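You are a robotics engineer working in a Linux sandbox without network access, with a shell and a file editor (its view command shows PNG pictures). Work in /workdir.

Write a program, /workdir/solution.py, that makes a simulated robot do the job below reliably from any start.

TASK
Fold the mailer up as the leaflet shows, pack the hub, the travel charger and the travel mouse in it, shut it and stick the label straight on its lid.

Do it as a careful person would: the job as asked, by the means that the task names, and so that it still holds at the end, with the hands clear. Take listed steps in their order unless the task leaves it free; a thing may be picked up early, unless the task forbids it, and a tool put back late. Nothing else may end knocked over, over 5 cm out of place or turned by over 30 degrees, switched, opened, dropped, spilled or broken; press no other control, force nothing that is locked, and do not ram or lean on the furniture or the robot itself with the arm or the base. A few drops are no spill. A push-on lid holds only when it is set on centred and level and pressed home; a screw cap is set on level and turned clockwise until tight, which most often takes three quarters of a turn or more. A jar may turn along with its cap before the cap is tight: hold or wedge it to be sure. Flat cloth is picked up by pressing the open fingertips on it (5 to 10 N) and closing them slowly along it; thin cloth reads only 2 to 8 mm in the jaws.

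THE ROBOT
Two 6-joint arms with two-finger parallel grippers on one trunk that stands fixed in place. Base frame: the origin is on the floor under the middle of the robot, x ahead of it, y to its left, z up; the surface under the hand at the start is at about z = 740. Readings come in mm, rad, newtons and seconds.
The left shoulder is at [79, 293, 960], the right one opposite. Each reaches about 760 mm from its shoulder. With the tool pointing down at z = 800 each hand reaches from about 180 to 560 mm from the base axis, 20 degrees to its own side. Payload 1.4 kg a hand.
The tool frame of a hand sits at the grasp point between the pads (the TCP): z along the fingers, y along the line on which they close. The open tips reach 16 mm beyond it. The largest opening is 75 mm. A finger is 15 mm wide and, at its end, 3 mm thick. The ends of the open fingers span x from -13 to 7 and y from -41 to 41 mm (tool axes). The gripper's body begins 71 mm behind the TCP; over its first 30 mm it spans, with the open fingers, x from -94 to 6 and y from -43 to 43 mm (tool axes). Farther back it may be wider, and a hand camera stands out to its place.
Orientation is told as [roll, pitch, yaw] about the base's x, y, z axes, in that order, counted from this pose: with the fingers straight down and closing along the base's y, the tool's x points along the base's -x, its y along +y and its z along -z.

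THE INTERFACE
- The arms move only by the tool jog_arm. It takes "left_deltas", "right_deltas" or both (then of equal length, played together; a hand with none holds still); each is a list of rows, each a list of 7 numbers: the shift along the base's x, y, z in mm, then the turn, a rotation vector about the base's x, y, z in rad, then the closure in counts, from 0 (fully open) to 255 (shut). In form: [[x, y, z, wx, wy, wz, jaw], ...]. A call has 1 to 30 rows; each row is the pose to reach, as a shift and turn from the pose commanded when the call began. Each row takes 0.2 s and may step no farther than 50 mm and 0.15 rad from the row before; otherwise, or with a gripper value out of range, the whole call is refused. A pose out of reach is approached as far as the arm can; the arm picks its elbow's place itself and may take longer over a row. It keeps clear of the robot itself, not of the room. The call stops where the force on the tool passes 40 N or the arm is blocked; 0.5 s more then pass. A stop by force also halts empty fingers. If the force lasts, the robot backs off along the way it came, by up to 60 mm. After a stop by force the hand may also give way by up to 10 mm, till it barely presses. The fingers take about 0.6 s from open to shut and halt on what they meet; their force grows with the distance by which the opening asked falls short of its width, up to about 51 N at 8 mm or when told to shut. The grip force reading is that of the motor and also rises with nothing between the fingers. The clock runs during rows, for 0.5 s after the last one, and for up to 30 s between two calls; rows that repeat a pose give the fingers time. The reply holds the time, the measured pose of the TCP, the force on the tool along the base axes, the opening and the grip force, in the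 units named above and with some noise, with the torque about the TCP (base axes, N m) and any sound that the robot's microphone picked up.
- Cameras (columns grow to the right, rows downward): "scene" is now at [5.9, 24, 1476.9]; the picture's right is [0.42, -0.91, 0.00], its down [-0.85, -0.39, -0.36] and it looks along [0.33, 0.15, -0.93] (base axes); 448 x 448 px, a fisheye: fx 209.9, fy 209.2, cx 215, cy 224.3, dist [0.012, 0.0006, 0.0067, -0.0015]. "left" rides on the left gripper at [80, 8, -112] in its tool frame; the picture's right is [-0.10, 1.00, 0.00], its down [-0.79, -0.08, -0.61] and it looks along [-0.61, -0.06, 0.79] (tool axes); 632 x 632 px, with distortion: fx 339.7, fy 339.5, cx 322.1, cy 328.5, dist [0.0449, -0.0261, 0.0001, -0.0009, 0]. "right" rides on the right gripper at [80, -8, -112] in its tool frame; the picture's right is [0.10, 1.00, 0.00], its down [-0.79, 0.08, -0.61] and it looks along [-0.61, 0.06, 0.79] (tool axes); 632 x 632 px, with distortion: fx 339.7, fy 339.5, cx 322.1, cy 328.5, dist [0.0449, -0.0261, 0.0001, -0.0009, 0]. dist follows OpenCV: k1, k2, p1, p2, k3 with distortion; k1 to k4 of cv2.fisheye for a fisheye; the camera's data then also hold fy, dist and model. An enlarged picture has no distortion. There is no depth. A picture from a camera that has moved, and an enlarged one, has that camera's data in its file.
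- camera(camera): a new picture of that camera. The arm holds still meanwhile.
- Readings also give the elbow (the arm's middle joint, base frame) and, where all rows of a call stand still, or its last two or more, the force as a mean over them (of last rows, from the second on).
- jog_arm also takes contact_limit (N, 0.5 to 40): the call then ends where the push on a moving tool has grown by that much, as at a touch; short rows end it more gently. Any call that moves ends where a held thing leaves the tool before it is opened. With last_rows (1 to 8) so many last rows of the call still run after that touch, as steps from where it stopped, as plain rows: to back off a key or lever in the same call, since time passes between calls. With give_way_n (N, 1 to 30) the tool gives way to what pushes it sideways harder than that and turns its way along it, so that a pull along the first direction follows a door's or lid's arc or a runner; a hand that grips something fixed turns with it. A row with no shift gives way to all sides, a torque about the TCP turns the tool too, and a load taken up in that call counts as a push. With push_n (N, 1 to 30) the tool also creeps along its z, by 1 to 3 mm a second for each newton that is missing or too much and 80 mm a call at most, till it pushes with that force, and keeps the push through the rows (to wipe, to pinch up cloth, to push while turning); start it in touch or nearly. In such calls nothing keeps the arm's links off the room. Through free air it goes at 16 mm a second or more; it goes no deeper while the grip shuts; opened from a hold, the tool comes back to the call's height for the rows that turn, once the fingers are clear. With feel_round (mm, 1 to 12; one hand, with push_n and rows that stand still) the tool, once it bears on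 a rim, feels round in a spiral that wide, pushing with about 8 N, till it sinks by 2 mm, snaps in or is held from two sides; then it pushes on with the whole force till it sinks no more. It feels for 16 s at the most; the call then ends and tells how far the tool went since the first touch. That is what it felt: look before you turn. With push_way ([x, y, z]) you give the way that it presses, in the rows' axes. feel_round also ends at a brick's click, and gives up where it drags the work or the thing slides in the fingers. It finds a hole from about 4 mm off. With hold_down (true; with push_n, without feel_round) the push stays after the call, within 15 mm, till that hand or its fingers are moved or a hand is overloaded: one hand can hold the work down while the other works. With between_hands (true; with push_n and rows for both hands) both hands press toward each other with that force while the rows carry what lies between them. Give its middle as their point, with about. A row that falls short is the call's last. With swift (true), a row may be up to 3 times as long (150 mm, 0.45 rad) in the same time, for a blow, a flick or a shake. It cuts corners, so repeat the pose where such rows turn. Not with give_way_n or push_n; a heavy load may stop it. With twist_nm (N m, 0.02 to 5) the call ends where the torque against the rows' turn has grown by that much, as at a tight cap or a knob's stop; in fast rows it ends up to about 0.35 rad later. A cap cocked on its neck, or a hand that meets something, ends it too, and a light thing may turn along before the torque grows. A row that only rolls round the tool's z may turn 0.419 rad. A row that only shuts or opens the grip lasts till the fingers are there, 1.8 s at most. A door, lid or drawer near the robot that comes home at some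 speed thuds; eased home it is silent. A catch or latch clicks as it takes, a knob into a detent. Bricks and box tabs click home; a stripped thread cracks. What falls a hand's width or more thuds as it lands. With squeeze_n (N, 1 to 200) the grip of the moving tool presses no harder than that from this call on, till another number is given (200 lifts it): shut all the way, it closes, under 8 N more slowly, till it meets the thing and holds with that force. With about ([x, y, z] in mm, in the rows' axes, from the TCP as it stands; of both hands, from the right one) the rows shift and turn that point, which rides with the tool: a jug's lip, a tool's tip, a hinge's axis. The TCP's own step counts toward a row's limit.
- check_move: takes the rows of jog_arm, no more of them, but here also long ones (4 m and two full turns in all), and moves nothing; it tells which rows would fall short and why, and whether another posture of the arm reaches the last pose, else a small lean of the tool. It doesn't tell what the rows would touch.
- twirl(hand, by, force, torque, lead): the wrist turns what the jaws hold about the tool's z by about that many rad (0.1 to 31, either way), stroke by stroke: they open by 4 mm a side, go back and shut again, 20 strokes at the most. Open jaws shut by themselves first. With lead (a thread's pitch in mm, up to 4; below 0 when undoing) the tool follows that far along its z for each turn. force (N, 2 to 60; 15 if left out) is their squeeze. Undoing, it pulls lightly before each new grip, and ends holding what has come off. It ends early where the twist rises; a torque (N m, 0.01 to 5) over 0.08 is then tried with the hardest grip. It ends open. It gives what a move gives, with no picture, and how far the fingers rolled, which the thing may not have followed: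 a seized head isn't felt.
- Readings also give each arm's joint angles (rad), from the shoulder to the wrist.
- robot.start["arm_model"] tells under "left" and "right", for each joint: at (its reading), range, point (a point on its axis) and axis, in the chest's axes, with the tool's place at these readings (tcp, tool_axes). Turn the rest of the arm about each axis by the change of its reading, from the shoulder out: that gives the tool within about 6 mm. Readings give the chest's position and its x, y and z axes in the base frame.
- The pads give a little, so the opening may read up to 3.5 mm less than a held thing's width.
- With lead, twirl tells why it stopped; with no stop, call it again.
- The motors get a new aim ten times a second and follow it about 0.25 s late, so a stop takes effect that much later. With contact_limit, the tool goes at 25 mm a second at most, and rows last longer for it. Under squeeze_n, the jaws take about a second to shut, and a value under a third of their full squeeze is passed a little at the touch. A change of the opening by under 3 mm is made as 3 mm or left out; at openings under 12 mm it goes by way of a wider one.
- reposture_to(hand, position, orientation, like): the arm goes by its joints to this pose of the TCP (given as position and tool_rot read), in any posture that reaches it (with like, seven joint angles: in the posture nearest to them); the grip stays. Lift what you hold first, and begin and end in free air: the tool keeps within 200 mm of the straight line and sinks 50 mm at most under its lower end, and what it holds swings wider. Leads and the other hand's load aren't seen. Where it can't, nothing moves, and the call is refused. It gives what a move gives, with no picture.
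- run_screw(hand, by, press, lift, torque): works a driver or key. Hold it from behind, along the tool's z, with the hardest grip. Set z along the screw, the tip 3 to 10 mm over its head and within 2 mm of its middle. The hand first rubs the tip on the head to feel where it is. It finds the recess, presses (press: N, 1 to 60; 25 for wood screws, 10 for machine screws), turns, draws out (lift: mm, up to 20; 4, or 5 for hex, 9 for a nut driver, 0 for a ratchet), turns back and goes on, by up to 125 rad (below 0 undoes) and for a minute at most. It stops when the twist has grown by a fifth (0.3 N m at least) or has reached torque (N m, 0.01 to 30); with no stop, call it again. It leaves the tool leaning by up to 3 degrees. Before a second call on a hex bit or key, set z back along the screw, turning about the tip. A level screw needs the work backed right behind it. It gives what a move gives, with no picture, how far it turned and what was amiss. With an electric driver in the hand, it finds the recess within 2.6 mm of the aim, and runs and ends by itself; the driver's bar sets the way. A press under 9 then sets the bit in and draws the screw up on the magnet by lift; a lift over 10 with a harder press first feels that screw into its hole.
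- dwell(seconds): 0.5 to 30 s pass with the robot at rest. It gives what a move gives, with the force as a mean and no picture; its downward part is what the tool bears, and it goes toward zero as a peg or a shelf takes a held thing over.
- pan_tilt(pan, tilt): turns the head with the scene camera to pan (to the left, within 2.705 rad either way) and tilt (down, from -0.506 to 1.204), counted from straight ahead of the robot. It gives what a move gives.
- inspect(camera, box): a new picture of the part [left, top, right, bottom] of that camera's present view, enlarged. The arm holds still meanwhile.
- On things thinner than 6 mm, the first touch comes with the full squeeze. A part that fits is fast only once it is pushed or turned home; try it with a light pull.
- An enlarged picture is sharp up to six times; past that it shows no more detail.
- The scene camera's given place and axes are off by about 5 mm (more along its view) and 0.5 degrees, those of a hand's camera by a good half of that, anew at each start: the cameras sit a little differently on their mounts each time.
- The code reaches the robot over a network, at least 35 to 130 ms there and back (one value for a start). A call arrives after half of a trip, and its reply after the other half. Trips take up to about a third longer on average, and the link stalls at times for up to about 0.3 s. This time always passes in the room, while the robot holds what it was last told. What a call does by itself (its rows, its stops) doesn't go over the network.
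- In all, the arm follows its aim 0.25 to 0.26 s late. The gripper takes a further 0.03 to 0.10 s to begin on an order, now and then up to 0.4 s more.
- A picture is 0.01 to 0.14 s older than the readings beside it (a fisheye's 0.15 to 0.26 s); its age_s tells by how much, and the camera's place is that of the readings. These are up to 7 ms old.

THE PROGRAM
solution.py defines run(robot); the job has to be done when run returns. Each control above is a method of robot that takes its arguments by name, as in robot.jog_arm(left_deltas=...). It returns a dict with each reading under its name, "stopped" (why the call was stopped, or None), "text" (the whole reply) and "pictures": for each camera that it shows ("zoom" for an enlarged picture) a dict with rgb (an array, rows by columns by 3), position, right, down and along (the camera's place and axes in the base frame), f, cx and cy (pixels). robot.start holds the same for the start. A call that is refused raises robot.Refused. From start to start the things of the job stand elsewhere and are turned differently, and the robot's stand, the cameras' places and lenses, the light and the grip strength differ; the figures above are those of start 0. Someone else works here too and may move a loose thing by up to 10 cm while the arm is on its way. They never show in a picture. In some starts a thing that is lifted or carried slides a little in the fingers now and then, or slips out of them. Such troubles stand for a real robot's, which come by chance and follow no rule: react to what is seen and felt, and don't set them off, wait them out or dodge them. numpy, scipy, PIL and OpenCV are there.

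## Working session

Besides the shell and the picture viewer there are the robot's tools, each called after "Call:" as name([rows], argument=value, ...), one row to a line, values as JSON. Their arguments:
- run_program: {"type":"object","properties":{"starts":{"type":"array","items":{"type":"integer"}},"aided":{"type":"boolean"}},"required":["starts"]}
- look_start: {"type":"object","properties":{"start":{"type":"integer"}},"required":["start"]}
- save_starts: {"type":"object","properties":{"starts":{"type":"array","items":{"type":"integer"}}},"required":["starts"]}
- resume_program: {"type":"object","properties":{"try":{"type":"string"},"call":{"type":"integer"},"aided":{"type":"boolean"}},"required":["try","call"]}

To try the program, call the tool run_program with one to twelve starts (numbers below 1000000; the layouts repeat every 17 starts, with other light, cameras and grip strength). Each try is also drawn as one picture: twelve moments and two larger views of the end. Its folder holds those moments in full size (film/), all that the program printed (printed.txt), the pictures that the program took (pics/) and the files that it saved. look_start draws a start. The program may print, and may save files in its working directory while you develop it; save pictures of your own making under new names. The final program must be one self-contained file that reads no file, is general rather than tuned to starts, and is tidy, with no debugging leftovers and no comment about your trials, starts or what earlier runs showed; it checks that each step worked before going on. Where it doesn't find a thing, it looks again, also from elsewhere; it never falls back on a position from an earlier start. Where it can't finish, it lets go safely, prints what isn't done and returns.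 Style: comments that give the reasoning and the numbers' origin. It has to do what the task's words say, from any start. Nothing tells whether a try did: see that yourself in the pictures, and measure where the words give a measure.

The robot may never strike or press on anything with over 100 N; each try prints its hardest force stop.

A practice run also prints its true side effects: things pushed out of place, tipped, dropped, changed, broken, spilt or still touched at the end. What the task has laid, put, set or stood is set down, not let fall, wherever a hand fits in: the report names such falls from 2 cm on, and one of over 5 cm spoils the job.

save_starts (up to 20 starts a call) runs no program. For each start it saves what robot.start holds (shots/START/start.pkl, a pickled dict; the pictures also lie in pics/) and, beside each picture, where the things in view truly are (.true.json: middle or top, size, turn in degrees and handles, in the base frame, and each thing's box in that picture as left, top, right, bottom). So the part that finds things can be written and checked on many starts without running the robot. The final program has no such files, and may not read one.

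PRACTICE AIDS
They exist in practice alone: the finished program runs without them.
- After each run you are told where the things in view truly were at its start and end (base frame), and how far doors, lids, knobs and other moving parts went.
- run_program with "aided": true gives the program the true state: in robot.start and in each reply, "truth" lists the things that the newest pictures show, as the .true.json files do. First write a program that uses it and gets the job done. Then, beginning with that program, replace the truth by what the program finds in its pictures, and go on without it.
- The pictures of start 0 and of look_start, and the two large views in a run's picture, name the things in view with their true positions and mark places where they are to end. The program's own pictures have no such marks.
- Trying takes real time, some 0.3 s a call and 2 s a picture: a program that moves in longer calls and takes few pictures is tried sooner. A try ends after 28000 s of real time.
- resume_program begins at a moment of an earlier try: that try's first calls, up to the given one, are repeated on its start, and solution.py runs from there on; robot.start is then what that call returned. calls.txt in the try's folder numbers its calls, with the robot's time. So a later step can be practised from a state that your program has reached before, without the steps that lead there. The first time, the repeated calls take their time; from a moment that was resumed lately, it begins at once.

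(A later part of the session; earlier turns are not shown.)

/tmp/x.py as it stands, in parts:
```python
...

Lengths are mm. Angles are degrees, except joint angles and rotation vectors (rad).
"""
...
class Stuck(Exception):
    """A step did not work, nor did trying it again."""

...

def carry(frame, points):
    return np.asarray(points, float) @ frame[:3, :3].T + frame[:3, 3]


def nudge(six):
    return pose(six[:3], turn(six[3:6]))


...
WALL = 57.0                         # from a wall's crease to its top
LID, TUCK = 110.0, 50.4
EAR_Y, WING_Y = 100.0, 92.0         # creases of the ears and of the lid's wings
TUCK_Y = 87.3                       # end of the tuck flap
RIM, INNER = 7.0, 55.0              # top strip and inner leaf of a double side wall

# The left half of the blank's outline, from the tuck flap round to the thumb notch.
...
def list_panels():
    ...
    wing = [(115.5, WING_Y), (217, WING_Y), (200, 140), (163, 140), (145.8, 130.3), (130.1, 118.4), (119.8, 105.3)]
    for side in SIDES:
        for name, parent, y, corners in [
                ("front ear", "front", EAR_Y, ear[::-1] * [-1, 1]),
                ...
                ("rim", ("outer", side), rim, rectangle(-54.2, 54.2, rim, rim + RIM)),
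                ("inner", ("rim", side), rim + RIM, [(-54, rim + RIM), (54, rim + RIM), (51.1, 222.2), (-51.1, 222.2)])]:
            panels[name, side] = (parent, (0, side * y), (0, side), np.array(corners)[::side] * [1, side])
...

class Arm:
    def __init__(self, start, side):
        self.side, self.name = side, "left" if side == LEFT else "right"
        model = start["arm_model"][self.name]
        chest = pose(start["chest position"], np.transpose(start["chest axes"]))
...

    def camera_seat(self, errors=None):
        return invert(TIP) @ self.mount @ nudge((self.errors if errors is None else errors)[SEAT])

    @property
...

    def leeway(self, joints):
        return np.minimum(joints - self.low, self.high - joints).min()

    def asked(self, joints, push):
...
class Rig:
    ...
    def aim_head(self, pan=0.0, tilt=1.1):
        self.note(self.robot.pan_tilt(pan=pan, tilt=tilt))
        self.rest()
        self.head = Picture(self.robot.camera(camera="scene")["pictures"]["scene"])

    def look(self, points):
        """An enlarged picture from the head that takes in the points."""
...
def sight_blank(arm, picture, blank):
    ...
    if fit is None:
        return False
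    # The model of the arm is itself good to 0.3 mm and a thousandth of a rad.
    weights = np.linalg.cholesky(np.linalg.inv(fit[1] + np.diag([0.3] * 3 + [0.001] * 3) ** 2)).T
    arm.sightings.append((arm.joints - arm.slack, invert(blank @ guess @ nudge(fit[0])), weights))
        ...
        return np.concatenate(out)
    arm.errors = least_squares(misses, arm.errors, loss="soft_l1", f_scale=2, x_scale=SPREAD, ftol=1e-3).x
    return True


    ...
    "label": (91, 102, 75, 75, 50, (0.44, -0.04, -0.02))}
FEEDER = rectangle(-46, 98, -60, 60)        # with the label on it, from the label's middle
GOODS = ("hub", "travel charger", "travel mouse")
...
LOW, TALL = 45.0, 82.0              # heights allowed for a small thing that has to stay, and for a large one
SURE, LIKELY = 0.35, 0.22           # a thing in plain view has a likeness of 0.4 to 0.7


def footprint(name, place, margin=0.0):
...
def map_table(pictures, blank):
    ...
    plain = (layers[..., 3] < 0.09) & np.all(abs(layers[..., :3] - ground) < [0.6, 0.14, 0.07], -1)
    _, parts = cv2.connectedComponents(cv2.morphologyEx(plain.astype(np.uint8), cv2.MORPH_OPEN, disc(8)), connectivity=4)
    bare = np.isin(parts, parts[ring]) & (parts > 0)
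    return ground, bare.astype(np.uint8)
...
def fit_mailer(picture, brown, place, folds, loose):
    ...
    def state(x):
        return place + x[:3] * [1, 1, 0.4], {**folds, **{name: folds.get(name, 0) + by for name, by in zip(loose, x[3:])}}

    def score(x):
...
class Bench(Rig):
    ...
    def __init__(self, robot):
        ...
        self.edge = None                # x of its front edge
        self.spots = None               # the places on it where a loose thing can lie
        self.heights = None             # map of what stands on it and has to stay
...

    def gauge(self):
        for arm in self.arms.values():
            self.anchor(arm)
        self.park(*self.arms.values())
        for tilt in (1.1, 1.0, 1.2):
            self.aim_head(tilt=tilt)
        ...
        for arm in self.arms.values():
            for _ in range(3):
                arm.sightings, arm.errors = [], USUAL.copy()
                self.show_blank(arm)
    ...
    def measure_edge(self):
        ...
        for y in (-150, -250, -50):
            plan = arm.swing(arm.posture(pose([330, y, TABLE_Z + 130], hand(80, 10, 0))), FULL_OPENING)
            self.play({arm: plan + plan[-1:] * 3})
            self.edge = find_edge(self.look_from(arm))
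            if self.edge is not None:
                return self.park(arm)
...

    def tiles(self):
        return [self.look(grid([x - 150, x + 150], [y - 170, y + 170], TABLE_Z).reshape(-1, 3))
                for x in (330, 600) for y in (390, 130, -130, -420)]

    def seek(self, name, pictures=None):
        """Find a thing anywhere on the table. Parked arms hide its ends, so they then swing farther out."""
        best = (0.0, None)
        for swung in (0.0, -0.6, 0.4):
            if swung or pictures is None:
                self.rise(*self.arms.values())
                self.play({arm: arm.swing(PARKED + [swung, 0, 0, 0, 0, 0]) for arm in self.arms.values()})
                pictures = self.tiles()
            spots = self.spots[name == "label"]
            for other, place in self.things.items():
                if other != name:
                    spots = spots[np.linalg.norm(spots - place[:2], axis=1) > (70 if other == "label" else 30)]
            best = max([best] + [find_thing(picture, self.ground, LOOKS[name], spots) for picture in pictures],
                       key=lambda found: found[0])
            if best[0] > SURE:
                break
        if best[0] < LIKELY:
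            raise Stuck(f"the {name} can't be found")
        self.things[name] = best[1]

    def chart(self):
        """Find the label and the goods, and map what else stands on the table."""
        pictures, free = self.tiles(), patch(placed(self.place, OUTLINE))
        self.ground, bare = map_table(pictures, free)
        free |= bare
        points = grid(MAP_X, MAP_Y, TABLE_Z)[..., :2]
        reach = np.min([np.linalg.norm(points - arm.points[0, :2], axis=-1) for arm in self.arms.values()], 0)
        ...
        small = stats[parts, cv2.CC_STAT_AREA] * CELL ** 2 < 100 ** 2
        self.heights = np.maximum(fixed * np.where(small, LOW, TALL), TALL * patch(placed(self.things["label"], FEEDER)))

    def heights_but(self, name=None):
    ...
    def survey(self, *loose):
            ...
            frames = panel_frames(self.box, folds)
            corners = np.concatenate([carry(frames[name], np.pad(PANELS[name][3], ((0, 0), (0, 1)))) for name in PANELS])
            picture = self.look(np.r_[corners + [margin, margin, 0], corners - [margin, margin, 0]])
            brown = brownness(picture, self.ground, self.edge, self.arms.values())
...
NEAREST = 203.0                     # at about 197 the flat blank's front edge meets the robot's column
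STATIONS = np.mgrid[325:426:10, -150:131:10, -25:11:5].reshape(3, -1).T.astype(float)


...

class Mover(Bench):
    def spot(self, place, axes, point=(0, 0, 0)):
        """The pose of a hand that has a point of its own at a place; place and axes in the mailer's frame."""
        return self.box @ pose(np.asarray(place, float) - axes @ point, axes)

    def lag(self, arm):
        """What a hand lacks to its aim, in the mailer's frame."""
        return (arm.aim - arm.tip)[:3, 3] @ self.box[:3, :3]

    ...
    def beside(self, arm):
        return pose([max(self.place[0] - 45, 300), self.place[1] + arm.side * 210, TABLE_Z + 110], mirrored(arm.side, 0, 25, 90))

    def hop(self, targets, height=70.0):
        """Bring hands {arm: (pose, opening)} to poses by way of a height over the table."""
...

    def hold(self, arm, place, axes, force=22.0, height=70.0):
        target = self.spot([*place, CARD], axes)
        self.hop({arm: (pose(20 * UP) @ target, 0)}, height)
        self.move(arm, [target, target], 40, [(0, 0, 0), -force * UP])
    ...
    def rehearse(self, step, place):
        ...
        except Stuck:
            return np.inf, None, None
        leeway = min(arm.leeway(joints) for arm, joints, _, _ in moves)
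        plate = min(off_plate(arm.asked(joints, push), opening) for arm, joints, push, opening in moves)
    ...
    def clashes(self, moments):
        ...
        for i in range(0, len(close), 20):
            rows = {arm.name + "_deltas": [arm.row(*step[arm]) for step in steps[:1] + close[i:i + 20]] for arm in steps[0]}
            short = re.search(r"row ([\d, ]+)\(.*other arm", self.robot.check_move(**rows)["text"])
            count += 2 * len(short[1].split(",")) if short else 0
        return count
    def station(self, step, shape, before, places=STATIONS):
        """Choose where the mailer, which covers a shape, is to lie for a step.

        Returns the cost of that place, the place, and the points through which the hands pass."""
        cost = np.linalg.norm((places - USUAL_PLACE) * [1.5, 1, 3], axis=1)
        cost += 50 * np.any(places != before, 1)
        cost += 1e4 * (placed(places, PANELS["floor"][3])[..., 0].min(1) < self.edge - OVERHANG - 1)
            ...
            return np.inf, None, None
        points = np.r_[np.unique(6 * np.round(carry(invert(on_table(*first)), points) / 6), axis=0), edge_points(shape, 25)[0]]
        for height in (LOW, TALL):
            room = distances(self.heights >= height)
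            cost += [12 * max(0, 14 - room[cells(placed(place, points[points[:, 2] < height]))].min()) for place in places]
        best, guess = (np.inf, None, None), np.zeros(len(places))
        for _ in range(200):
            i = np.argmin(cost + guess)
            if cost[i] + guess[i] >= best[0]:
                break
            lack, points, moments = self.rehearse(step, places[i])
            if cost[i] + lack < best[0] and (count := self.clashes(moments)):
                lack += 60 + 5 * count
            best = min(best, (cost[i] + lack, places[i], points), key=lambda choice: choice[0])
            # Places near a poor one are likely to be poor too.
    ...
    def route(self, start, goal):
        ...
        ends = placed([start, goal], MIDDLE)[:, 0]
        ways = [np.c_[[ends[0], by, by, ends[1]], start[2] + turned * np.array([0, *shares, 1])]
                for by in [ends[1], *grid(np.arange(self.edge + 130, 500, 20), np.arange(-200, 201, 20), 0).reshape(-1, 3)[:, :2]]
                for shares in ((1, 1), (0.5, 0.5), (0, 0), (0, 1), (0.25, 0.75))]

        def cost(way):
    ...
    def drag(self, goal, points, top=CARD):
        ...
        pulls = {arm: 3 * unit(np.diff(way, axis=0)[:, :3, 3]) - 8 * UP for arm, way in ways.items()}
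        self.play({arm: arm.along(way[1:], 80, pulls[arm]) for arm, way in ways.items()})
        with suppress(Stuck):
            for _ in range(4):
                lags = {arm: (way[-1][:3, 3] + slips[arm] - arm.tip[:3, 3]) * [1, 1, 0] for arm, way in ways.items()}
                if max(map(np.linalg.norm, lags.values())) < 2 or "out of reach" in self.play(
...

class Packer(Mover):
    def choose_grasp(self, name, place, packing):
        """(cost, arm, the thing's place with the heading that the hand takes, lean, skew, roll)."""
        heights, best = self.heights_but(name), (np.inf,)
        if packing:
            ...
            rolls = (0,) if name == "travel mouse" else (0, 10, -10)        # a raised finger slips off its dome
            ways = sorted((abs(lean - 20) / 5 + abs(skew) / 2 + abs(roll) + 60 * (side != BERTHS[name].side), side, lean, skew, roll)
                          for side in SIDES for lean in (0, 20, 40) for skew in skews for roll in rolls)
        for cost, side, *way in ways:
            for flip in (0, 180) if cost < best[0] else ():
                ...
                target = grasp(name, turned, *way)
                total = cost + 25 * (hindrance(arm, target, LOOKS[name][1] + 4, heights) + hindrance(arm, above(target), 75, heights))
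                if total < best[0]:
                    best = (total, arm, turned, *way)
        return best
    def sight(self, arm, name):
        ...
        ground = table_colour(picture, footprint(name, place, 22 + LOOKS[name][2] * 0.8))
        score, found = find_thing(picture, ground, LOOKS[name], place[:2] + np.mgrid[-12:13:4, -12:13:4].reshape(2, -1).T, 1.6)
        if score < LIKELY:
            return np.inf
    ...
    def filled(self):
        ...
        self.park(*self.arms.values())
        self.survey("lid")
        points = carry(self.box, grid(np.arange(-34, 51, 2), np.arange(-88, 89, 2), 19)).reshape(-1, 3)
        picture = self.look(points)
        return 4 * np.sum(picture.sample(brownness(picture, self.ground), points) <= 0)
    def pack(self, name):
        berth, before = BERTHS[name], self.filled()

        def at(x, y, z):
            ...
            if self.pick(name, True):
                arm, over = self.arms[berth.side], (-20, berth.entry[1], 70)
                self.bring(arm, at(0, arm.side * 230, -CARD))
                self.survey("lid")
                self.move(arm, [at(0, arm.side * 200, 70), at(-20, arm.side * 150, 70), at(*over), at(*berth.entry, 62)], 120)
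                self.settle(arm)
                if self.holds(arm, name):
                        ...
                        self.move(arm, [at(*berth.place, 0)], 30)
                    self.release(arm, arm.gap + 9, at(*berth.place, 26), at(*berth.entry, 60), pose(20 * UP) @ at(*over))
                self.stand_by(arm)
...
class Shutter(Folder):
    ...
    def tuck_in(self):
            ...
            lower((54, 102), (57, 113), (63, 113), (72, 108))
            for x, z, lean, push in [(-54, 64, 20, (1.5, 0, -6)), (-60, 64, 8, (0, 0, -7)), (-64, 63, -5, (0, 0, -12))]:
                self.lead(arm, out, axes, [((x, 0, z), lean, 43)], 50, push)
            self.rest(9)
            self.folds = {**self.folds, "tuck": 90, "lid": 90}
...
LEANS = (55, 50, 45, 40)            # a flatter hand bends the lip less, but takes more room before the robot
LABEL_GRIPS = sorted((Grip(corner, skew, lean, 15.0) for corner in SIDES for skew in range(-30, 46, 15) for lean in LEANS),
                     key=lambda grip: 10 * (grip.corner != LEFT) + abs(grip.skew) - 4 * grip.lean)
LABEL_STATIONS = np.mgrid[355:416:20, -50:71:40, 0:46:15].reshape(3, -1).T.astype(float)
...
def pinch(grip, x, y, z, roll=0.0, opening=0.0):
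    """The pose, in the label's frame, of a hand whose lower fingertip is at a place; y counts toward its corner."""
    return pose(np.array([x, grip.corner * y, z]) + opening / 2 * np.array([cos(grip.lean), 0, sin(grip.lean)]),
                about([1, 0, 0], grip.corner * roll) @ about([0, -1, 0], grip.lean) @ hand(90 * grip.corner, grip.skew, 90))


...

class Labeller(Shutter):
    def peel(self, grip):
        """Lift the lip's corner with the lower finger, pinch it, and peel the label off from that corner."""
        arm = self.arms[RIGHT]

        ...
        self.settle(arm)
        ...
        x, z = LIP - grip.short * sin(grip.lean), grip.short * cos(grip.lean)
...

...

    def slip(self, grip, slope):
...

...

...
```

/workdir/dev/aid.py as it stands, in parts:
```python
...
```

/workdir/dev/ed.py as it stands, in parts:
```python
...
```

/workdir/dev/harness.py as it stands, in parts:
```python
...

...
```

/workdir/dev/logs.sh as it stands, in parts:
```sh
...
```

```bash
cd /workdir && cat > dev/p1.py <<'EOF'
from ed import *
sub('g_shut','by 5 mm at most','by 3 mm at most')
sub('g_shut','''            for x, z, lean, push in [(-54, 64, 20, (1.5, 0, -6)), (-60, 64, 8, (0, 0, -7)), (-64, 63, -5, (0, 0, -12))]:
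                self.lead(arm, FORWARD, axes, [((x, 0, z), lean, 43)], 50, push)
''','''            for x, z, lean, back, down in [(-54, 64, 20, 1.5, 6), (-60, 64, 8, 0, 7), (-64, 63, -5, 0, 12)]:
                self.lead(arm, FORWARD, axes, [((x, 0, z), lean, 43)], 50, (back, 0, -down))
''')
sub('a_base','''Lengths are mm. Angles''','''The order of work (see Job.steps):
1. The flat blank serves as a gauge: pictures of it give the errors of the cameras and of both arms.
2. The table is mapped. Each step is gone through in the mind, to choose a place for it where the
   arms have room, and goods that lie there are put aside.
3. The blank is dragged to the table's edge and opened, and walls, ears and double side walls are folded.
4. The goods are set into the tray, the lid's flaps are folded, and the lid is tucked in.
5. The label is peeled from its feeder, set straight in the air, laid on the lid and pressed on.
Each step is checked by picture, by the jaws' opening, by the arm's lag or by sound. One that has gone
wrong is begun again from how things then lie.

Lengths are mm and forces N. Angles''')
sub('a_base','"""A step did not work, nor did trying it again."""','"""A step did not work."""')
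sub('a_base','''def nudge(six):
''','''def nudge(six):
    """The pose for a shift and a rotation vector."""
''')
sub('a_base','''def carry(frame, points):
''','''def carry(frame, points):
    """Points given in a frame, in the frame that it is given in."""
''')
sub('b_card','''LID, TUCK = 110.0, 50.4
''','''LID = 110.0                         # from its crease to that of the tuck flap
''')
sub('b_card','''RIM, INNER = 7.0, 55.0              # top strip and inner leaf of a double side wall
''','''RIM = 7.0                           # the strip between the outer and the inner leaf of a double side wall
SIDE_END = 222.2                    # end of the inner leaf
''')
sub('b_card','''    for side in SIDES:
        for name''','''    inner = [(-54, rim + RIM), (54, rim + RIM), (51.1, SIDE_END), (-51.1, SIDE_END)]
    for side in SIDES:
        for name''')
sub('b_card','rim + RIM, [(-54, rim + RIM), (54, rim + RIM), (51.1, 222.2), (-51.1, 222.2)])]:','rim + RIM, inner)]:')
sub('c_arm','''        return all(float(miss) < 25 for miss in re.findall(r"short by ([\\d.]+) mm", heard)) and heard.count("short by") < 20
''','''        # A push is asked for as a pose beyond the work, so it may fall a little short without harm.
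        misses = [float(miss) for miss in re.findall(r"short by ([\\d.]+) mm", heard)]
        return len(misses) < 20 and max(misses, default=0) < 25
''')
sub('c_arm','''class Arm:
''','''class Arm:
    """The model of one arm: where its fingertips truly are, and what to command to get them somewhere."""

''')
sub('c_arm','''    def camera_seat(self, errors=None):
''','''    def camera_seat(self, errors=None):
        """The pose of the hand's camera, from the fingertips."""
''')
sub('c_arm','''    def leeway(self, joints):
''','''    def leeway(self, joints):
        """How far the joint nearest to a limit is from it."""
''')
sub('d_blank','''        return False
    # The model''','''        return
    # The model''')
sub('d_blank','''ftol=1e-3).x
    return True
''','''ftol=1e-3).x
''')
sub('d_sight','''    _, parts = cv2.connectedComponents(cv2.morphologyEx(plain.astype(np.uint8), cv2.MORPH_OPEN, disc(8)), connectivity=4)
''','''    _, parts = cv2.connectedComponents(cv2.morphologyEx(np.uint8(plain), cv2.MORPH_OPEN, disc(8)), connectivity=4)
''')
sub('d_sight','''        return place + x[:3] * [1, 1, 0.4], {**folds, **{name: folds.get(name, 0) + by for name, by in zip(loose, x[3:])}}
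''','''        turned = {name: folds.get(name, 0) + by for name, by in zip(loose, x[3:])}
        return place + x[:3] * [1, 1, 0.4], {**folds, **turned}
''')
sub('e_bench','''                    break


    def gauge(self):
''','''                    break

    def gauge(self):
        """Find the blank, and with it the errors of the head camera and of both arms."""
''')
sub('e_bench','''        self.heights = np.maximum(fixed * np.where(small, LOW, TALL), TALL * patch(placed(self.things["label"], FEEDER)))
''','''        feeder = patch(placed(self.things["label"], FEEDER))
        self.heights = np.maximum(fixed * np.where(small, LOW, TALL), TALL * feeder)
''')
sub('e_bench','''            corners = np.concatenate([carry(frames[name], np.pad(PANELS[name][3], ((0, 0), (0, 1)))) for name in PANELS])
''','''            corners = np.vstack([carry(frames[name], np.pad(PANELS[name][3], ((0, 0), (0, 1)))) for name in PANELS])
''')
redef('e_bench','tiles','''
    def tiles(self):
        """Enlarged pictures from the head that together show the table within the arms' reach."""
        return [self.look(grid([x - 150, x + 150], [y - 170, y + 170], TABLE_Z).reshape(-1, 3))
                for x in (330, 600) for y in (390, 130, -130, -420)]

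    def views(self, tiles=None):
        """Ever new pictures of the table, with its colour in them and how loosely colours are to be matched."""
        if tiles:
            yield tiles, self.ground, 1.0
        # Parked arms hide the table's ends, so they then swing farther out or in.
        for swung in (0.0, -0.6, 0.4)[bool(tiles):]:
            self.rise(*self.arms.values())
            self.play({arm: arm.swing(PARKED + [swung, 0, 0, 0, 0, 0]) for arm in self.arms.values()})
            yield self.tiles(), self.ground, 1.0
        # What the lid or the feeder hides from the head, a hand sees from above.
        for arm in self.arms.values():
            self.park(*self.arms.values())
            pictures = [self.look_down(arm, x, arm.side * y) for x, y in [(330, 420), (450, 320), (430, 120)]]
            self.park(arm)
            for picture in pictures:
                around = picture.frame[:2, 3] + rectangle(-100, 100, -150, 150)
                yield [picture], table_colour(picture, around), HAND_LENIENCE

    def look_down(self, arm, x, y, yaw=0.0, lean=30.0):
        """A picture of the table from a hand that stands still high over a place."""
        plan = arm.swing(arm.posture(pose([x, y, TABLE_Z + 130], hand(yaw, lean))), FULL_OPENING)
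        self.play({arm: plan + plan[-1:] * 3})
        return self.look_from(arm)
''')
redef('e_bench','seek','''
    def seek(self, name, tiles=None):
        """Find a thing anywhere on the table but where the others lie."""
        best, spots = (0.0, None), self.spots[name == "label"]
        for other, place in self.things.items():
            if other != name:
                spots = spots[np.linalg.norm(spots - place[:2], axis=1) > (70 if other == "label" else 30)]
        for count, (pictures, ground, lenience) in enumerate(self.views(tiles)):
            best = max([best] + [find_thing(picture, ground, LOOKS[name], spots, lenience) for picture in pictures],
                       key=lambda found: found[0])
            if best[0] > (SURE if count < 2 else LIKELY):
                self.things[name] = best[1]
                trace(self, "seek", name, best)
                return
        raise Stuck(f"the {name} can't be found")
''')
sub('e_bench','''            plan = arm.swing(arm.posture(pose([330, y, TABLE_Z + 130], hand(80, 10, 0))), FULL_OPENING)
            self.play({arm: plan + plan[-1:] * 3})
            self.edge = find_edge(self.look_from(arm))
''','''            self.edge = find_edge(self.look_down(arm, 330, y, 80, 10))
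''')
sub('e_bench','# the places on it where a loose thing can lie','# the places on it where goods can lie, and where the label can')
sub('d_sight','''has a likeness of 0.4 to 0.7
''','''has a likeness of 0.4 to 0.7
HAND_LENIENCE = 1.6                 # a hand shades what its camera sees, so colours vary this much more
''')
sub('e_move','''class Mover(Bench):
''','''class Mover(Bench):
    """Moving the hands round the mailer, choosing places for it and dragging it there."""

    def in_room(self, vectors):
        """Shifts or forces that are given along the mailer's axes, along the robot's."""
        return np.asarray(vectors, float) @ self.box[:3, :3].T

''')
sub('e_move','''        return pose([max(self.place[0] - 45, 300), self.place[1] + arm.side * 210, TABLE_Z + 110], mirrored(arm.side, 0, 25, 90))
''','''        return pose([max(self.place[0] - 45, 300), self.place[1] + arm.side * 210, TABLE_Z + 110],
                    mirrored(arm.side, 0, 25, 90))
''')
sub('e_move','''            rows = {arm.name + "_deltas": [arm.row(*step[arm]) for step in steps[:1] + close[i:i + 20]] for arm in steps[0]}
''','''            rows = {arm.name + "_deltas": [arm.row(*step[arm]) for step in steps[:1] + close[i:i + 20]]
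                    for arm in self.arms.values()}
''')
sub('e_move','''        cost = np.linalg.norm((places - USUAL_PLACE) * [1.5, 1, 3], axis=1)
''','''        # Costs count as mm off the usual place. Having to move the mailer at all counts 50.
        cost = np.linalg.norm((places - USUAL_PLACE) * [1.5, 1, 3], axis=1)
''')
sub('e_move','''        points = np.r_[np.unique(6 * np.round(carry(invert(on_table(*first)), points) / 6), axis=0), edge_points(shape, 25)[0]]
        for height in (LOW, TALL):
            room = distances(self.heights >= height)
            cost += [12 * max(0, 14 - room[cells(placed(place, points[points[:, 2] < height]))].min()) for place in places]
''','''        # The hands take the same room round the mailer wherever it lies. They are to keep 14 mm off other things.
        points = np.unique(6 * np.round(carry(invert(on_table(*first)), points) / 6), axis=0)
        points = np.r_[points, edge_points(shape, 25)[0]]
        for height in (LOW, TALL):
            room, low = distances(self.heights >= height), points[points[:, 2] < height]
            cost += [12 * max(0, 14 - room[cells(placed(place, low))].min()) for place in places]
''')
sub('e_move','''        ways = [np.c_[[ends[0], by, by, ends[1]], start[2] + turned * np.array([0, *shares, 1])]
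                for by in [ends[1], *grid(np.arange(self.edge + 130, 500, 20), np.arange(-200, 201, 20), 0).reshape(-1, 3)[:, :2]]
                for shares in ((1, 1), (0.5, 0.5), (0, 0), (0, 1), (0.25, 0.75))]
''','''        # A way leads by one stop, and the blank turns before it, at it or after it.
        stops = grid(np.arange(self.edge + 130, 500, 20), np.arange(-200, 201, 20), 0).reshape(-1, 3)[:, :2]
        ways = [np.c_[[ends[0], stop, stop, ends[1]], start[2] + turned * np.array([0, *shares, 1])]
                for stop in [ends[1], *stops] for shares in ((1, 1), (0.5, 0.5), (0, 0), (0, 1), (0.25, 0.75))]
''')
sub('e_move','''        self.play({arm: arm.along(way[1:], 80, pulls[arm]) for arm, way in ways.items()})
        with suppress(Stuck):
''','''        with suppress(Stuck):           # a drag that ends early is seen by the caller's look
            self.play({arm: arm.along(way[1:], 80, pulls[arm]) for arm, way in ways.items()})
''')
sub('e_move','''    def hold(self, arm, place, axes, force=22.0, height=70.0):
''','''    def hold(self, arm, place, axes, force=22.0, height=70.0):
        """Pin the card to the table under the shut fingers, so that friction holds it against half that force."""
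''')
sub('e_pack','''class Packer(Mover):
''','''class Packer(Mover):
    """Taking the goods up and setting them down."""

''')
sub('e_pack','''            ways = sorted((abs(lean - 20) / 5 + abs(skew) / 2 + abs(roll) + 60 * (side != BERTHS[name].side), side, lean, skew, roll)
''','''            ways = sorted((abs(lean - 20) / 5 + abs(skew) / 2 + abs(roll) + 60 * (side != BERTHS[name].side),
                           side, lean, skew, roll)
''')
sub('e_pack','''                total = cost + 25 * (hindrance(arm, target, LOOKS[name][1] + 4, heights) + hindrance(arm, above(target), 75, heights))
''','''                total = cost + 25 * (hindrance(arm, target, LOOKS[name][1] + 4, heights)
                                     + hindrance(arm, above(target), FULL_OPENING, heights))
''')
sub('e_pack','''        score, found = find_thing(picture, ground, LOOKS[name], place[:2] + np.mgrid[-12:13:4, -12:13:4].reshape(2, -1).T, 1.6)
''','''        spots = place[:2] + np.mgrid[-12:13:4, -12:13:4].reshape(2, -1).T
        score, found = find_thing(picture, ground, LOOKS[name], spots, HAND_LENIENCE)
''')
sub('e_pack','''                self.move(arm, [at(0, arm.side * 200, 70), at(-20, arm.side * 150, 70), at(*over), at(*berth.entry, 62)], 120)
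''','''                self.move(arm, [at(0, arm.side * 200, 70), at(-20, arm.side * 150, 70), over, entry], 120)
''')
sub('e_pack','''                arm, over = self.arms[berth.side], (-20, berth.entry[1], 70)
''','')
sub('e_pack','''                self.survey("lid")
                self.move''','''                self.survey("lid")
                over, entry = at(-20, berth.entry[1], 70), at(*berth.entry, 62)
                self.move''')
sub('e_pack','at(*berth.entry, 60), pose(20 * UP) @ at(*over))','entry, pose(20 * UP) @ over)')
sub('e_pack','''        berth, before = BERTHS[name], self.filled()
''','''        """Bring a thing in over the side wall and set it on the tray's floor; if it gets lost, find it again."""
        berth, arm, before = BERTHS[name], self.arms[BERTHS[name].side], self.filled()
''')
sub('h_label','''LABEL_GRIPS = sorted((Grip(corner, skew, lean, 15.0) for corner in SIDES for skew in range(-30, 46, 15) for lean in LEANS),
''','''SKEWS = range(-30, 46, 15)
LABEL_GRIPS = sorted((Grip(corner, skew, lean, 15.0) for corner in SIDES for skew in SKEWS for lean in LEANS),
''')
sub('h_label','''    return pose(np.array([x, grip.corner * y, z]) + opening / 2 * np.array([cos(grip.lean), 0, sin(grip.lean)]),
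                about([1, 0, 0], grip.corner * roll) @ about([0, -1, 0], grip.lean) @ hand(90 * grip.corner, grip.skew, 90))
''','''    axes = about([1, 0, 0], grip.corner * roll) @ about([0, -1, 0], grip.lean) @ hand(90 * grip.corner, grip.skew, 90)
    return pose(np.array([x, grip.corner * y, z]) + opening / 2 * np.array([cos(grip.lean), 0, sin(grip.lean)]), axes)
''')
sub('h_label','''        self.move(arm, [at(-38, CORNER, -9, 0, 26), at(-33, CORNER, 2, 0, 20), at(-28, CORNER, 8, 0, 6)], 40, opening=[26, 20, 6])
''','''        self.move(arm, [at(-38, CORNER, -9, 0, 26), at(-33, CORNER, 2, 0, 20), at(-28, CORNER, 8, 0, 6)], 40,
                  opening=[26, 20, 6])
''')
sub('h_label','''        """The pose of the hand for which a label that slopes so has its far edge at, or above, its place on the lid."""
        return self.box @ pose([LABEL_X, LABEL_Y, LID_Z + above]) @ pinch(
            grip, -FLAP * cos(slope) - grip.short * sin(grip.lean), CORNER, FLAP * sin(slope) + grip.short * cos(grip.lean))
''','''        """The pose of the hand for which a label that slopes so has its far edge a height over its place on the lid."""
        x, z = -FLAP * cos(slope) - grip.short * sin(grip.lean), FLAP * sin(slope) + grip.short * cos(grip.lean)
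        return self.box @ pose([LABEL_X, LABEL_Y, LID_Z + height]) @ pinch(grip, x, CORNER, z)
''')
sub('h_label','slope, above=0.0','slope, height=0.0')
sub('h_label','''        self.rest()
        picture = self.look_from(self.arms[LEFT])
        brown = brownness(picture, table_colour(picture, placed(self.place, rectangle(-90, 90, -200, 150))))
''','''        picture, brown = self.view_box(self.arms[LEFT])
''')
sub('h_label','''        (out, _, turned), score = outline_in(picture, brown, plane, np.mgrid[-18:18:0.5, :1, -20:20:0.5].reshape(3, -1).T,
                                             np.outer(np.arange(-36, 37, 3), [0, 1]), np.array([1, 0]))
''','''        places, edge = np.mgrid[-24:24:0.5, :1, -20:20:0.5].reshape(3, -1).T, np.outer(np.arange(-36, 37, 3), [0, 1])
        (out, _, turned), score = outline_in(picture, brown, plane, places, edge, np.array([1, 0]))
''')
sub('h_label','self.box[:3, :3] @ [25, -140, 20]','self.in_room([25, -140, 20])')
sub('h_label','''class Labeller(Shutter):
''','''class Labeller(Shutter):
    """Step 8 of the leaflet."""

''')
sub('h_label','''    def stick_label(self):
        """Step 8 of the leaflet."""
''','''    def stick_label(self):
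        """Fetch the label, unless it is on the lid already, and press it on."""
''')
sub('h_label','''        for _ in range(3):
            if np.any(abs(shift(self.place, goal)) > [10''','''        for _ in range(4):
            if np.any(abs(shift(self.place, goal)) > [10''')
EOF
cd dev && python p1.py && cd .. && cat > src/i_job.py <<'EOF'
# ---------------------------------------------------------------- the job

# Where the mailer lies for each part of the work.
Stations = namedtuple("Stations", "opening walls first_side second_side rest")


class Job(Labeller):
    """The steps in their order."""

    def __init__(self, robot):
        super().__init__(robot)
        self.stations = None
        self.prise_side = None          # the hand that opens the blank
        self.wall_side = None           # the hand that raises the front and back walls
        self.first = None               # the side wall that is folded first

    def look_round(self):
        self.gauge()
        trace(self, "gauged")
        self.measure_edge()
        self.chart()

    def plan(self):
        """Choose a place for each step, and the hands that work in it. Returns the points that the hands pass."""
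        # Each step is planned with the grip by which the mailer is then taken to the next one's place.
        def walls(side, first):
            return lambda job: (job.raise_walls(side), job.grip_back(job.arms[-first], job.place))

        def first_side(first):
            return lambda job: (job.first_side(first, job.place), job.grip_front(job.arms[first], job.place))

        def second_side(job):
            job.second_side(-self.first, job.place)
            job.grip_front(job.arms[RIGHT], job.place)

        def lid(job):
            job.fold_flaps(job.place)
            job.tuck_in()
        brink = np.array([(max(self.edge + FLOOR_X - OVERHANG, NEAREST), y, 0) for y in range(-150, 131, 10)])
        ways = {side: self.station(lambda job: job.prise(side), OUTLINE, self.place, brink) for side in (RIGHT, LEFT)}
        # Under the plate, each mm more of lever that a hand can get counts much.
        self.prise_side = min(ways, key=lambda side: ways[side].cost - 40 * self.lever(self.arms[-side])[0])
        choices = [ways[self.prise_side]]
        ways = {(side, first): self.station(walls(side, first), OUTLINE, choices[0].place)
                for side in SIDES for first in SIDES}
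        sides = {first: min((RIGHT, LEFT), key=lambda side: ways[side, first].cost) for first in SIDES}
        then = {first: self.station(first_side(first), WALLS_SHAPE, ways[sides[first], first].place) for first in SIDES}
        self.first = min(SIDES, key=lambda first: ways[sides[first], first].cost + then[first].cost)
        self.wall_side = sides[self.first]
        choices += [ways[self.wall_side, self.first], then[self.first]]
        for step in (second_side, lid):
            choices.append(self.station(step, BOX_SHAPE, choices[-1].place))
        trace(self, "note", self.wall_side, self.first, *((np.round(c.cost), c.place) for c in choices))
        self.expect(all(choice.cost < np.inf for choice in choices), "there is no room to fold the mailer")
        self.stations = Stations(*(choice.place for choice in choices))
        return np.vstack([choice.points for choice in choices])

    def make_room(self):
        """Put aside the goods that lie where the hands or the mailer will pass."""
        points, needed = self.plan(), np.zeros_like(patch(OUTLINE))
        needed[cells(points[points[:, 2] < TABLE_Z + GOODS_HEIGHT + 15])] = 1
        flat = [self.place, *self.route(self.place, self.stations.opening), self.stations.walls]
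        for way, shape in ((flat, OUTLINE), (self.stations[1:], WALLS_SHAPE)):
            for start, goal in zip(way, way[1:]):
                for place in np.linspace(start, start + shift(start, goal), 8):
                    needed |= patch(placed(place, shape))
        for name in GOODS[::-1]:
            self.set_aside(name, cv2.dilate(needed, disc(16)))
        self.park(*self.arms.values())
        self.find_blank()

    def open_blank(self):
        """Give the back crease a first bend, so that pressing on one half of the blank lifts the other."""
        self.slide(self.stations.opening, [6, 12, 3])
        self.prise(self.prise_side)
        self.park(*self.arms.values())
        self.locate()

    def stand_walls(self):
        if "front" not in self.folds:
            self.slide(self.stations.walls, [8, 10, 3])
        self.raise_walls(self.wall_side)

    def bring_to_rest(self):
        """Move the tray to where it is packed and shut, while it is still light."""
        if np.any(abs(shift(self.place, self.stations.rest)) > [12, 20, 5]):
            self.grip_front(self.arms[RIGHT], self.stations.rest)
            self.let_go(self.arms[RIGHT])

    def steps(self):
        return [
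            ("finding the things", self.look_round),
            ("making room", self.make_room),
            ("opening the blank", self.open_blank),
            ("the front and back walls", self.stand_walls),
            ("the first side wall", lambda: self.first_side(self.first, self.stations.first_side)),
            ("the second side wall", lambda: self.second_side(-self.first, self.stations.second_side)),
            ("moving the tray", self.bring_to_rest),
            *((f"packing the {name}", lambda name=name: self.pack(name)) for name in GOODS),
            ("the lid's flaps", lambda: self.fold_flaps(self.stations.rest)),
            ("shutting the lid", lambda: self.shut(self.stations.rest)),
            ("the label", self.stick_label)]


def run(robot):
    job = Job(robot)
    steps = job.steps()
    for done, (_, step) in enumerate(steps):
        try:
            job.insist(step)
        except (Stuck, robot.Refused) as trouble:
            with suppress(Stuck, robot.Refused):
                job.withdraw()
            print(f"Stopped, as {trouble}. Not done: {', '.join(name for name, _ in steps[done:])}.")
            return
    print("The mailer is folded, packed, shut and labelled.")
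EOF
cat > dev/p1.py <<'EOF'
from ed import *
sub('e_move','''STATIONS = np.mgrid[325:426:10, -150:131:10, -25:11:5].reshape(3, -1).T.astype(float)
''','''STATIONS = np.mgrid[325:426:10, -150:131:10, -25:11:5].reshape(3, -1).T.astype(float)    # what both can reach
# A place for a step, with its cost and the points through which the hands then pass.
Choice = namedtuple("Choice", "cost place points")
''')
sub('e_move','''is to lie for a step.

        Returns the cost of that place, the place, and the points through which the hands pass."""''','''is to lie for a step."""''')
sub('e_move','            return np.inf, None, None\n        # The hands','            return Choice(np.inf, before, None)\n        # The hands')
sub('e_move','best, guess = (np.inf, None, None),','best, guess = Choice(np.inf, before, None),')
sub('e_move','>= best[0]:','>= best.cost:')
sub('e_move','lack < best[0] and','lack < best.cost and')
sub('e_move','best = min(best, (cost[i] + lack, places[i], points), key=lambda choice: choice[0])','best = min(best, Choice(cost[i] + lack, places[i], points), key=lambda choice: choice.cost)')
EOF
cd dev && python p1.py && cd .. && python dev/build.py /tmp/x.py; grep -nE '^.{121,}$' /tmp/x.py; grep -n "self.box\[:3" /tmp/x.py | cut -c1-140
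cat > dev/t52.py <<'EOF'
import glob,pickle,sys,numpy as np
sys.path.insert(0,'/workdir/dev');import harness
def ns(d):
    g={'trace':lambda *a:None}
    for f in sorted(glob.glob(d+'/*.py')): exec(compile(open(f).read(),f,'exec'),g)
    return g
A,B=ns(sys.argv[1]),ns('/workdir/src')
F=sorted(glob.glob('/workdir/ck/098_start69_*'),key=lambda f:float(f.split('_t')[-1][:-4]))
G=A['LABEL_GRIPS'][0]
for k,st,n,step in [(1,0,'prise',lambda t:t.prise(-1)),(2,1,'walls',lambda t:t.raise_walls(1)),(3,2,'first',lambda t:t.first_side(1,t.place)),(4,3,'second',lambda t:t.second_side(-1,t.place)),(9,4,'flaps',lambda t:t.fold_flaps(t.place)),(10,4,'tuck',lambda t:t.tuck_in()),(11,4,'label',lambda t:(t.peel(G),t.lay(G),t.pin(),t.press_on()))]:
    o=[]
    for g in (A,B):
        j=pickle.load(open(F[k],'rb'))[0];j.__class__=g['Job']
        for a in j.arms.values(): a.__class__=g['Arm']
        m=j.rehearse(step,j.stations[st])[2];o.append(np.array([np.hstack([np.hstack(x[s]) for s in (1,-1)]) for x in m]))
    print(n,o[0].shape,o[1].shape,abs(o[0]-o[1]).max() if o[0].shape==o[1].shape else '')
EOF
python dev/t52.py old/src_ctx13
```

```text
/tmp/x.py 2309 lines; 0 long; unused: ['run']
1123:        return np.asarray(vectors, float) @ self.box[:3, :3].T
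1131:        return (arm.aim - arm.tip)[:3, 3] @ self.box[:3, :3]
1813:        self.move(holder, [pose(lifted[:3, 3], about(self.box[:3, 0], side * 5) @ lifted[:3, :3])], 60)
prise (79, 20) (79, 20) 0.0
walls (249, 20) (249, 20) 0.0
first (215, 20) (215, 20) 1.4210854715202004e-14
second (188, 20) (188, 20) 1.4210854715202004e-14
flaps (232, 20) (232, 20) 0.0
tuck (106, 20) (106, 20) 0.0
label (270, 20) (270, 20) 0.0
```

```bash
cd /workdir && python - <<'EOF'
import sys;sys.path.insert(0,'dev')
from ed import *
sub('dev/harness.py',"job.note(robot.start)\n","job.note(robot.start)\n    if type(getattr(job,'stations',None)) is tuple: job.stations=Stations(*job.stations)\n")
EOF
cat > solution.py <<'EOF'
import sys;sys.path.insert(0,'/workdir/dev')
from aid import *
@safe
def run(robot):
    j=go(robot,upto=0)
    for k,(pics,ground,le) in enumerate(j.views()):
        if k<3: continue
        o=[];t=time.time()
        for n in LOOKS:
            s,p=find_thing(pics[0],ground,LOOKS[n],j.spots[n=='label'],le)
            if s>0.1: o.append(f"{n[-5:]} {s:.2f} {p[:2]-j.things[n][:2]}")
        keep(j,pics[0],f'view{k}');log('view',k,*o,'%.0fs'%(time.time()-t))
EOF
```

```text
(no output)
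```

Call:
run_program(starts=[1,6], aided=true)

```text
start 1: the program ran to its end; ended at 132 s after 99 calls; force stops 0; side effects: none; picture: runs/099_start1/film.png
truly, at the start (base frame, mm): mailer middle [419.0, 37.0, 741.0], turned -91.0 degrees; hub middle [558.0, 265.0, 748.0], turned -106.0 degrees; mailer inside top [423.0, 37.0, 743.0], turned -91.0 degrees; travel charger middle [346.0, -248.0, 751.0], turned -26.0 degrees; travel mouse middle [473.0, 427.0, 752.0], turned -119.0 degrees; label middle [657.0, -173.0, 815.0], turned -52.0 degrees; mailer right front ear middle [333.0, -86.0, 741.0], turned to -0.0 degrees (shut 90.0, open 0.0); mailer right wall top middle [416.0, -127.0, 741.0], turned to 0.0 degrees (shut 90.0, open 0.0); mailer right outer wall middle [417.0, -95.0, 741.0], turned to -0.0 degrees (shut 90.0, open 0.0); mailer right inner wall middle [416.0, -158.0, 741.0], turned to 0.0 degrees (shut 90.0, open 0.0); mailer left front ear middle [337.0, 163.0, 741.0], turned to -0.0 degrees (shut 90.0, open 0.0); mailer front wall middle [334.0, 39.0, 741.0], turned to 0.0 degrees (shut 90.0, open 0.0); mailer left outer wall middle [421.0, 169.0, 741.0], turned to -0.0 degrees (shut 90.0, open 0.0); mailer left wall top middle [421.0, 201.0, 741.0], turned to 0.0 degrees (shut 90.0, open 0.0); mailer left inner wall middle [421.0, 232.0, 741.0], turned to 0.0 degrees (shut 90.0, open 0.0); mailer right back ear middle [500.0, -89.0, 741.0], turned to 0.0 degrees (shut 90.0, open 0.0)
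truly, at the end (base frame, mm): mailer middle [419.0, 37.0, 741.0], turned -91.0 degrees; hub middle [558.0, 265.0, 748.0], turned -106.0 degrees; mailer inside top [423.0, 37.0, 743.0], turned -91.0 degrees; travel charger middle [346.0, -248.0, 751.0], turned -26.0 degrees; travel mouse middle [473.0, 427.0, 752.0], turned -119.0 degrees; label middle [657.0, -173.0, 815.0], turned -52.0 degrees; orange clip caddy middle [340.0, 450.0, 759.0], turned -84.0 degrees; mailer left inner wall middle [421.0, 232.0, 741.0], turned to 0.0 degrees (shut 90.0, open 0.0); mailer left front ear middle [337.0, 163.0, 741.0], turned to -0.0 degrees (shut 90.0, open 0.0); mailer left wall top middle [421.0, 201.0, 741.0], turned to 0.0 degrees (shut 90.0, open 0.0); mailer left outer wall middle [421.0, 169.0, 741.0], turned to -0.0 degrees (shut 90.0, open 0.0); mailer right inner wall middle [416.0, -158.0, 741.0], turned to 0.0 degrees (shut 90.0, open 0.0); mailer right wall top middle [416.0, -127.0, 741.0], turned to 0.0 degrees (shut 90.0, open 0.0); mailer right front ear middle [333.0, -86.0, 741.0], turned to -0.0 degrees (shut 90.0, open 0.0)
truly, parts that move: mailer right front ear turns from 90 (shut) to 0 (open) degrees: -0 at the start, -0 to -0 on the way, -0 at the end; mailer right wall top turns from 90 (shut) to 0 (open) degrees: 0 at the start, 0 to 0 on the way, 0 at the end; mailer right outer wall turns from 90 (shut) to 0 (open) degrees: -0 at the start, -0 to -0 on the way, -0 at the end; mailer right inner wall turns from 90 (shut) to 0 (open) degrees: 0 at the start, 0 to 0 on the way, 0 at the end; mailer left front ear turns from 90 (shut) to 0 (open) degrees: -0 at the start, -0 to -0 on the way, -0 at the end; mailer front wall turns from 90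 (shut) to 0 (open) degrees: 0 at the start, 0 to 0 on the way, 0 at the end; mailer left outer wall turns from 90 (shut) to 0 (open) degrees: -0 at the start, -0 to -0 on the way, -0 at the end; mailer left wall top turns from 90 (shut) to 0 (open) degrees: 0 at the start, 0 to 0 on the way, 0 at the end

start 6: the program ran to its end; ended at 128 s after 99 calls; force stops 0; side effects: none; picture: runs/099_start6/film.png
truly, at the start (base frame, mm): mailer middle [457.0, -67.0, 741.0], turned -159.0 degrees; hub middle [565.0, 141.0, 748.0], turned -79.0 degrees; mailer inside top [459.0, -71.0, 743.0], turned -159.0 degrees; travel charger middle [391.0, -544.0, 751.0], turned 140.0 degrees; travel mouse middle [327.0, 118.0, 752.0], turned -66.0 degrees; label middle [643.0, -379.0, 815.0], turned -118.0 degrees; mailer right front ear middle [310.0, -35.0, 741.0], turned to -0.0 degrees (shut 90.0, open 0.0); mailer front wall middle [426.0, 12.0, 741.0], turned to 0.0 degrees (shut 90.0, open 0.0); mailer right outer wall middle [334.0, -115.0, 741.0], turned to -0.0 degrees (shut 90.0, open 0.0); mailer right wall top middle [304.0, -127.0, 741.0], turned to 0.0 degrees (shut 90.0, open 0.0); mailer right inner wall middle [275.0, -138.0, 741.0], turned to 0.0 degrees (shut 90.0, open 0.0); orange clip caddy middle [340.0, 250.0, 759.0], turned -84.0 degrees; mailer right back ear middle [371.0, -190.0, 741.0], turned to 0.0 degrees (shut 90.0, open 0.0); mailer left front ear middle [543.0, 56.0, 741.0], turned to -0.0 degrees (shut 90.0, open 0.0); mailer back wall middle [488.0, -146.0, 741.0], turned to -0.0 degrees (shut 90.0, open 0.0); mailer left outer wall middle [580.0, -19.0, 741.0], turned to -0.0 degrees (shut 90.0, open 0.0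)
truly, at the end (base frame, mm): mailer middle [457.0, -67.0, 741.0], turned -159.0 degrees; hub middle [565.0, 141.0, 748.0], turned -79.0 degrees; mailer inside top [459.0, -71.0, 743.0], turned -159.0 degrees; travel charger middle [391.0, -544.0, 751.0], turned 140.0 degrees; travel mouse middle [327.0, 118.0, 752.0], turned -66.0 degrees; label middle [643.0, -379.0, 815.0], turned -118.0 degrees; orange clip caddy middle [340.0, 250.0, 759.0], turned -84.0 degrees; mailer right lid wing middle [414.0, -266.0, 741.0], turned to 0.0 degrees (shut 90.0, open 0.0); mailer right back ear middle [371.0, -190.0, 741.0], turned to 0.0 degrees (shut 90.0, open 0.0); mailer right inner wall middle [275.0, -138.0, 741.0], turned to 0.0 degrees (shut 90.0, open 0.0); mailer right wall top middle [304.0, -127.0, 741.0], turned to 0.0 degrees (shut 90.0, open 0.0); mailer right outer wall middle [334.0, -115.0, 741.0], turned to -0.0 degrees (shut 90.0, open 0.0); mailer tuck flap middle [548.0, -298.0, 741.0], turned to -0.0 degrees (shut 90.0, open 0.0); mailer lid middle [518.0, -224.0, 741.0], turned to -0.0 degrees (shut 90.0, open 0.0)
truly, parts that move: mailer right front ear turns from 90 (shut) to 0 (open) degrees: -0 at the start, -0 to -0 on the way, -0 at the end; mailer front wall turns from 90 (shut) to 0 (open) degrees: 0 at the start, 0 to 0 on the way, 0 at the end; mailer right outer wall turns from 90 (shut) to 0 (open) degrees: -0 at the start, -0 to -0 on the way, -0 at the end; mailer right wall top turns from 90 (shut) to 0 (open) degrees: 0 at the start, 0 to 0 on the way, 0 at the end; mailer right inner wall turns from 90 (shut) to 0 (open) degrees: 0 at the start, 0 to 0 on the way, 0 at the end; mailer right back ear turns from 90 (shut) to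 0 (open) degrees: 0 at the start, 0 to 0 on the way, 0 at the end; mailer left front ear turns from 90 (shut) to 0 (open) degrees: -0 at the start, -0 to -0 on the way, -0 at the end; mailer back wall turns from 90 (shut) to 0 (open) degrees: -0 at the start, -0 to -0 on the way, -0 at the end
```

```bash
cd /workdir && dev/logs.sh 099; python dev/mont.py 6 260 runs/099_start1/snaps/*view?.png runs/099_start6/snaps/*view?.png
```

```text
== runs/099_start1
--- 0 finding the things [0] t=0.0
[55] seek label (0.64,[ 659.9 -180.6 37.5]) err[ 0.3 -0.5 -0.1]
[55] seek travel mouse (0.48,[478.5 418.5 -26. ]) err[-1.1 -2.6 3.4]
[55] seek travel charger (0.73,[ 348.4 -252. 63.9]) err[0.3 1. 0.3]
[55] seek hub (0.50,[563.4 256.4 73.9]) err[-0.1 -2.1 0.3]
view 3 hub 0.28 [-22.4 -37.9] arger 0.20 [232.2 470.5] mouse 0.48 [-4.6 2.5] label 0.12 [-50.7 513.1] 6s
view 4 hub 0.25 [-1. 3.] arger 0.12 [131.6 603. ] mouse 0.55 [2. 3.6] label 0.17 [-50. 663.1] 3s
view 5 hub 0.24 [ 32. -307.9] arger 0.42 [ 86.6 475.6] mouse 0.25 [ 165.7 -539.6] 4s
view 6 hub 0.19 [ 63.7 -363.8] arger 0.27 [ 0.6 -18.5] label 0.12 [-241. -100.7] 3s
view 7 hub 0.19 [ 79.4 -354. ] arger 0.19 [184. 108.] 3s
view 8 hub 0.27 [ -67. -326.9] arger 0.25 [77.1 88.1] mouse 0.21 [ 193.2 -649.1] 4s
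== runs/099_start6
--- 0 finding the things [0] t=0.0
[55] seek label (0.62,[ 646.5 -376.1 -27.4]) err[-1.7 -0.2 0.1]
[55] seek travel mouse (0.67,[328.4 118.9 24.6]) err[0.3 0.5 0.1]
[55] seek travel charger (0.54,[ 395.1 -544. 51. ]) err[-2.5 -0.9 0.5]
[55] seek hub (0.48,[564.5 141.5 -79.3]) err[-1.4 -1.9 -0.8]
view 3 hub 0.32 [-1.8 1. ] arger 0.15 [188.3 663.6] label 0.16 [-93.9 553.6] 4s
view 4 hub 0.41 [-1. 5.5] arger 0.16 [190.4 649.1] label 0.18 [-66.9 532.5] 3s
view 5 hub 0.39 [0.6 2.5] arger 0.19 [161.8 709. ] label 0.14 [-56. 661.1] 4s
view 6 hub 0.23 [-173.4 -710.5] arger 0.62 [-2. 1.1] label 0.46 [-9.6 1.2] 7s
view 7 hub 0.24 [ -12.5 -496.5] arger 0.28 [ 34. 207.6] mouse 0.17 [ 321.1 -480.3] label 0.30 [-3.1 4.7] 4s
view 8 hub 0.38 [ 1.6 -167. ] arger 0.27 [124. 583.6] mouse 0.24 [ 340.1 -466.9] 5s
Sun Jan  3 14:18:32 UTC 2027
```

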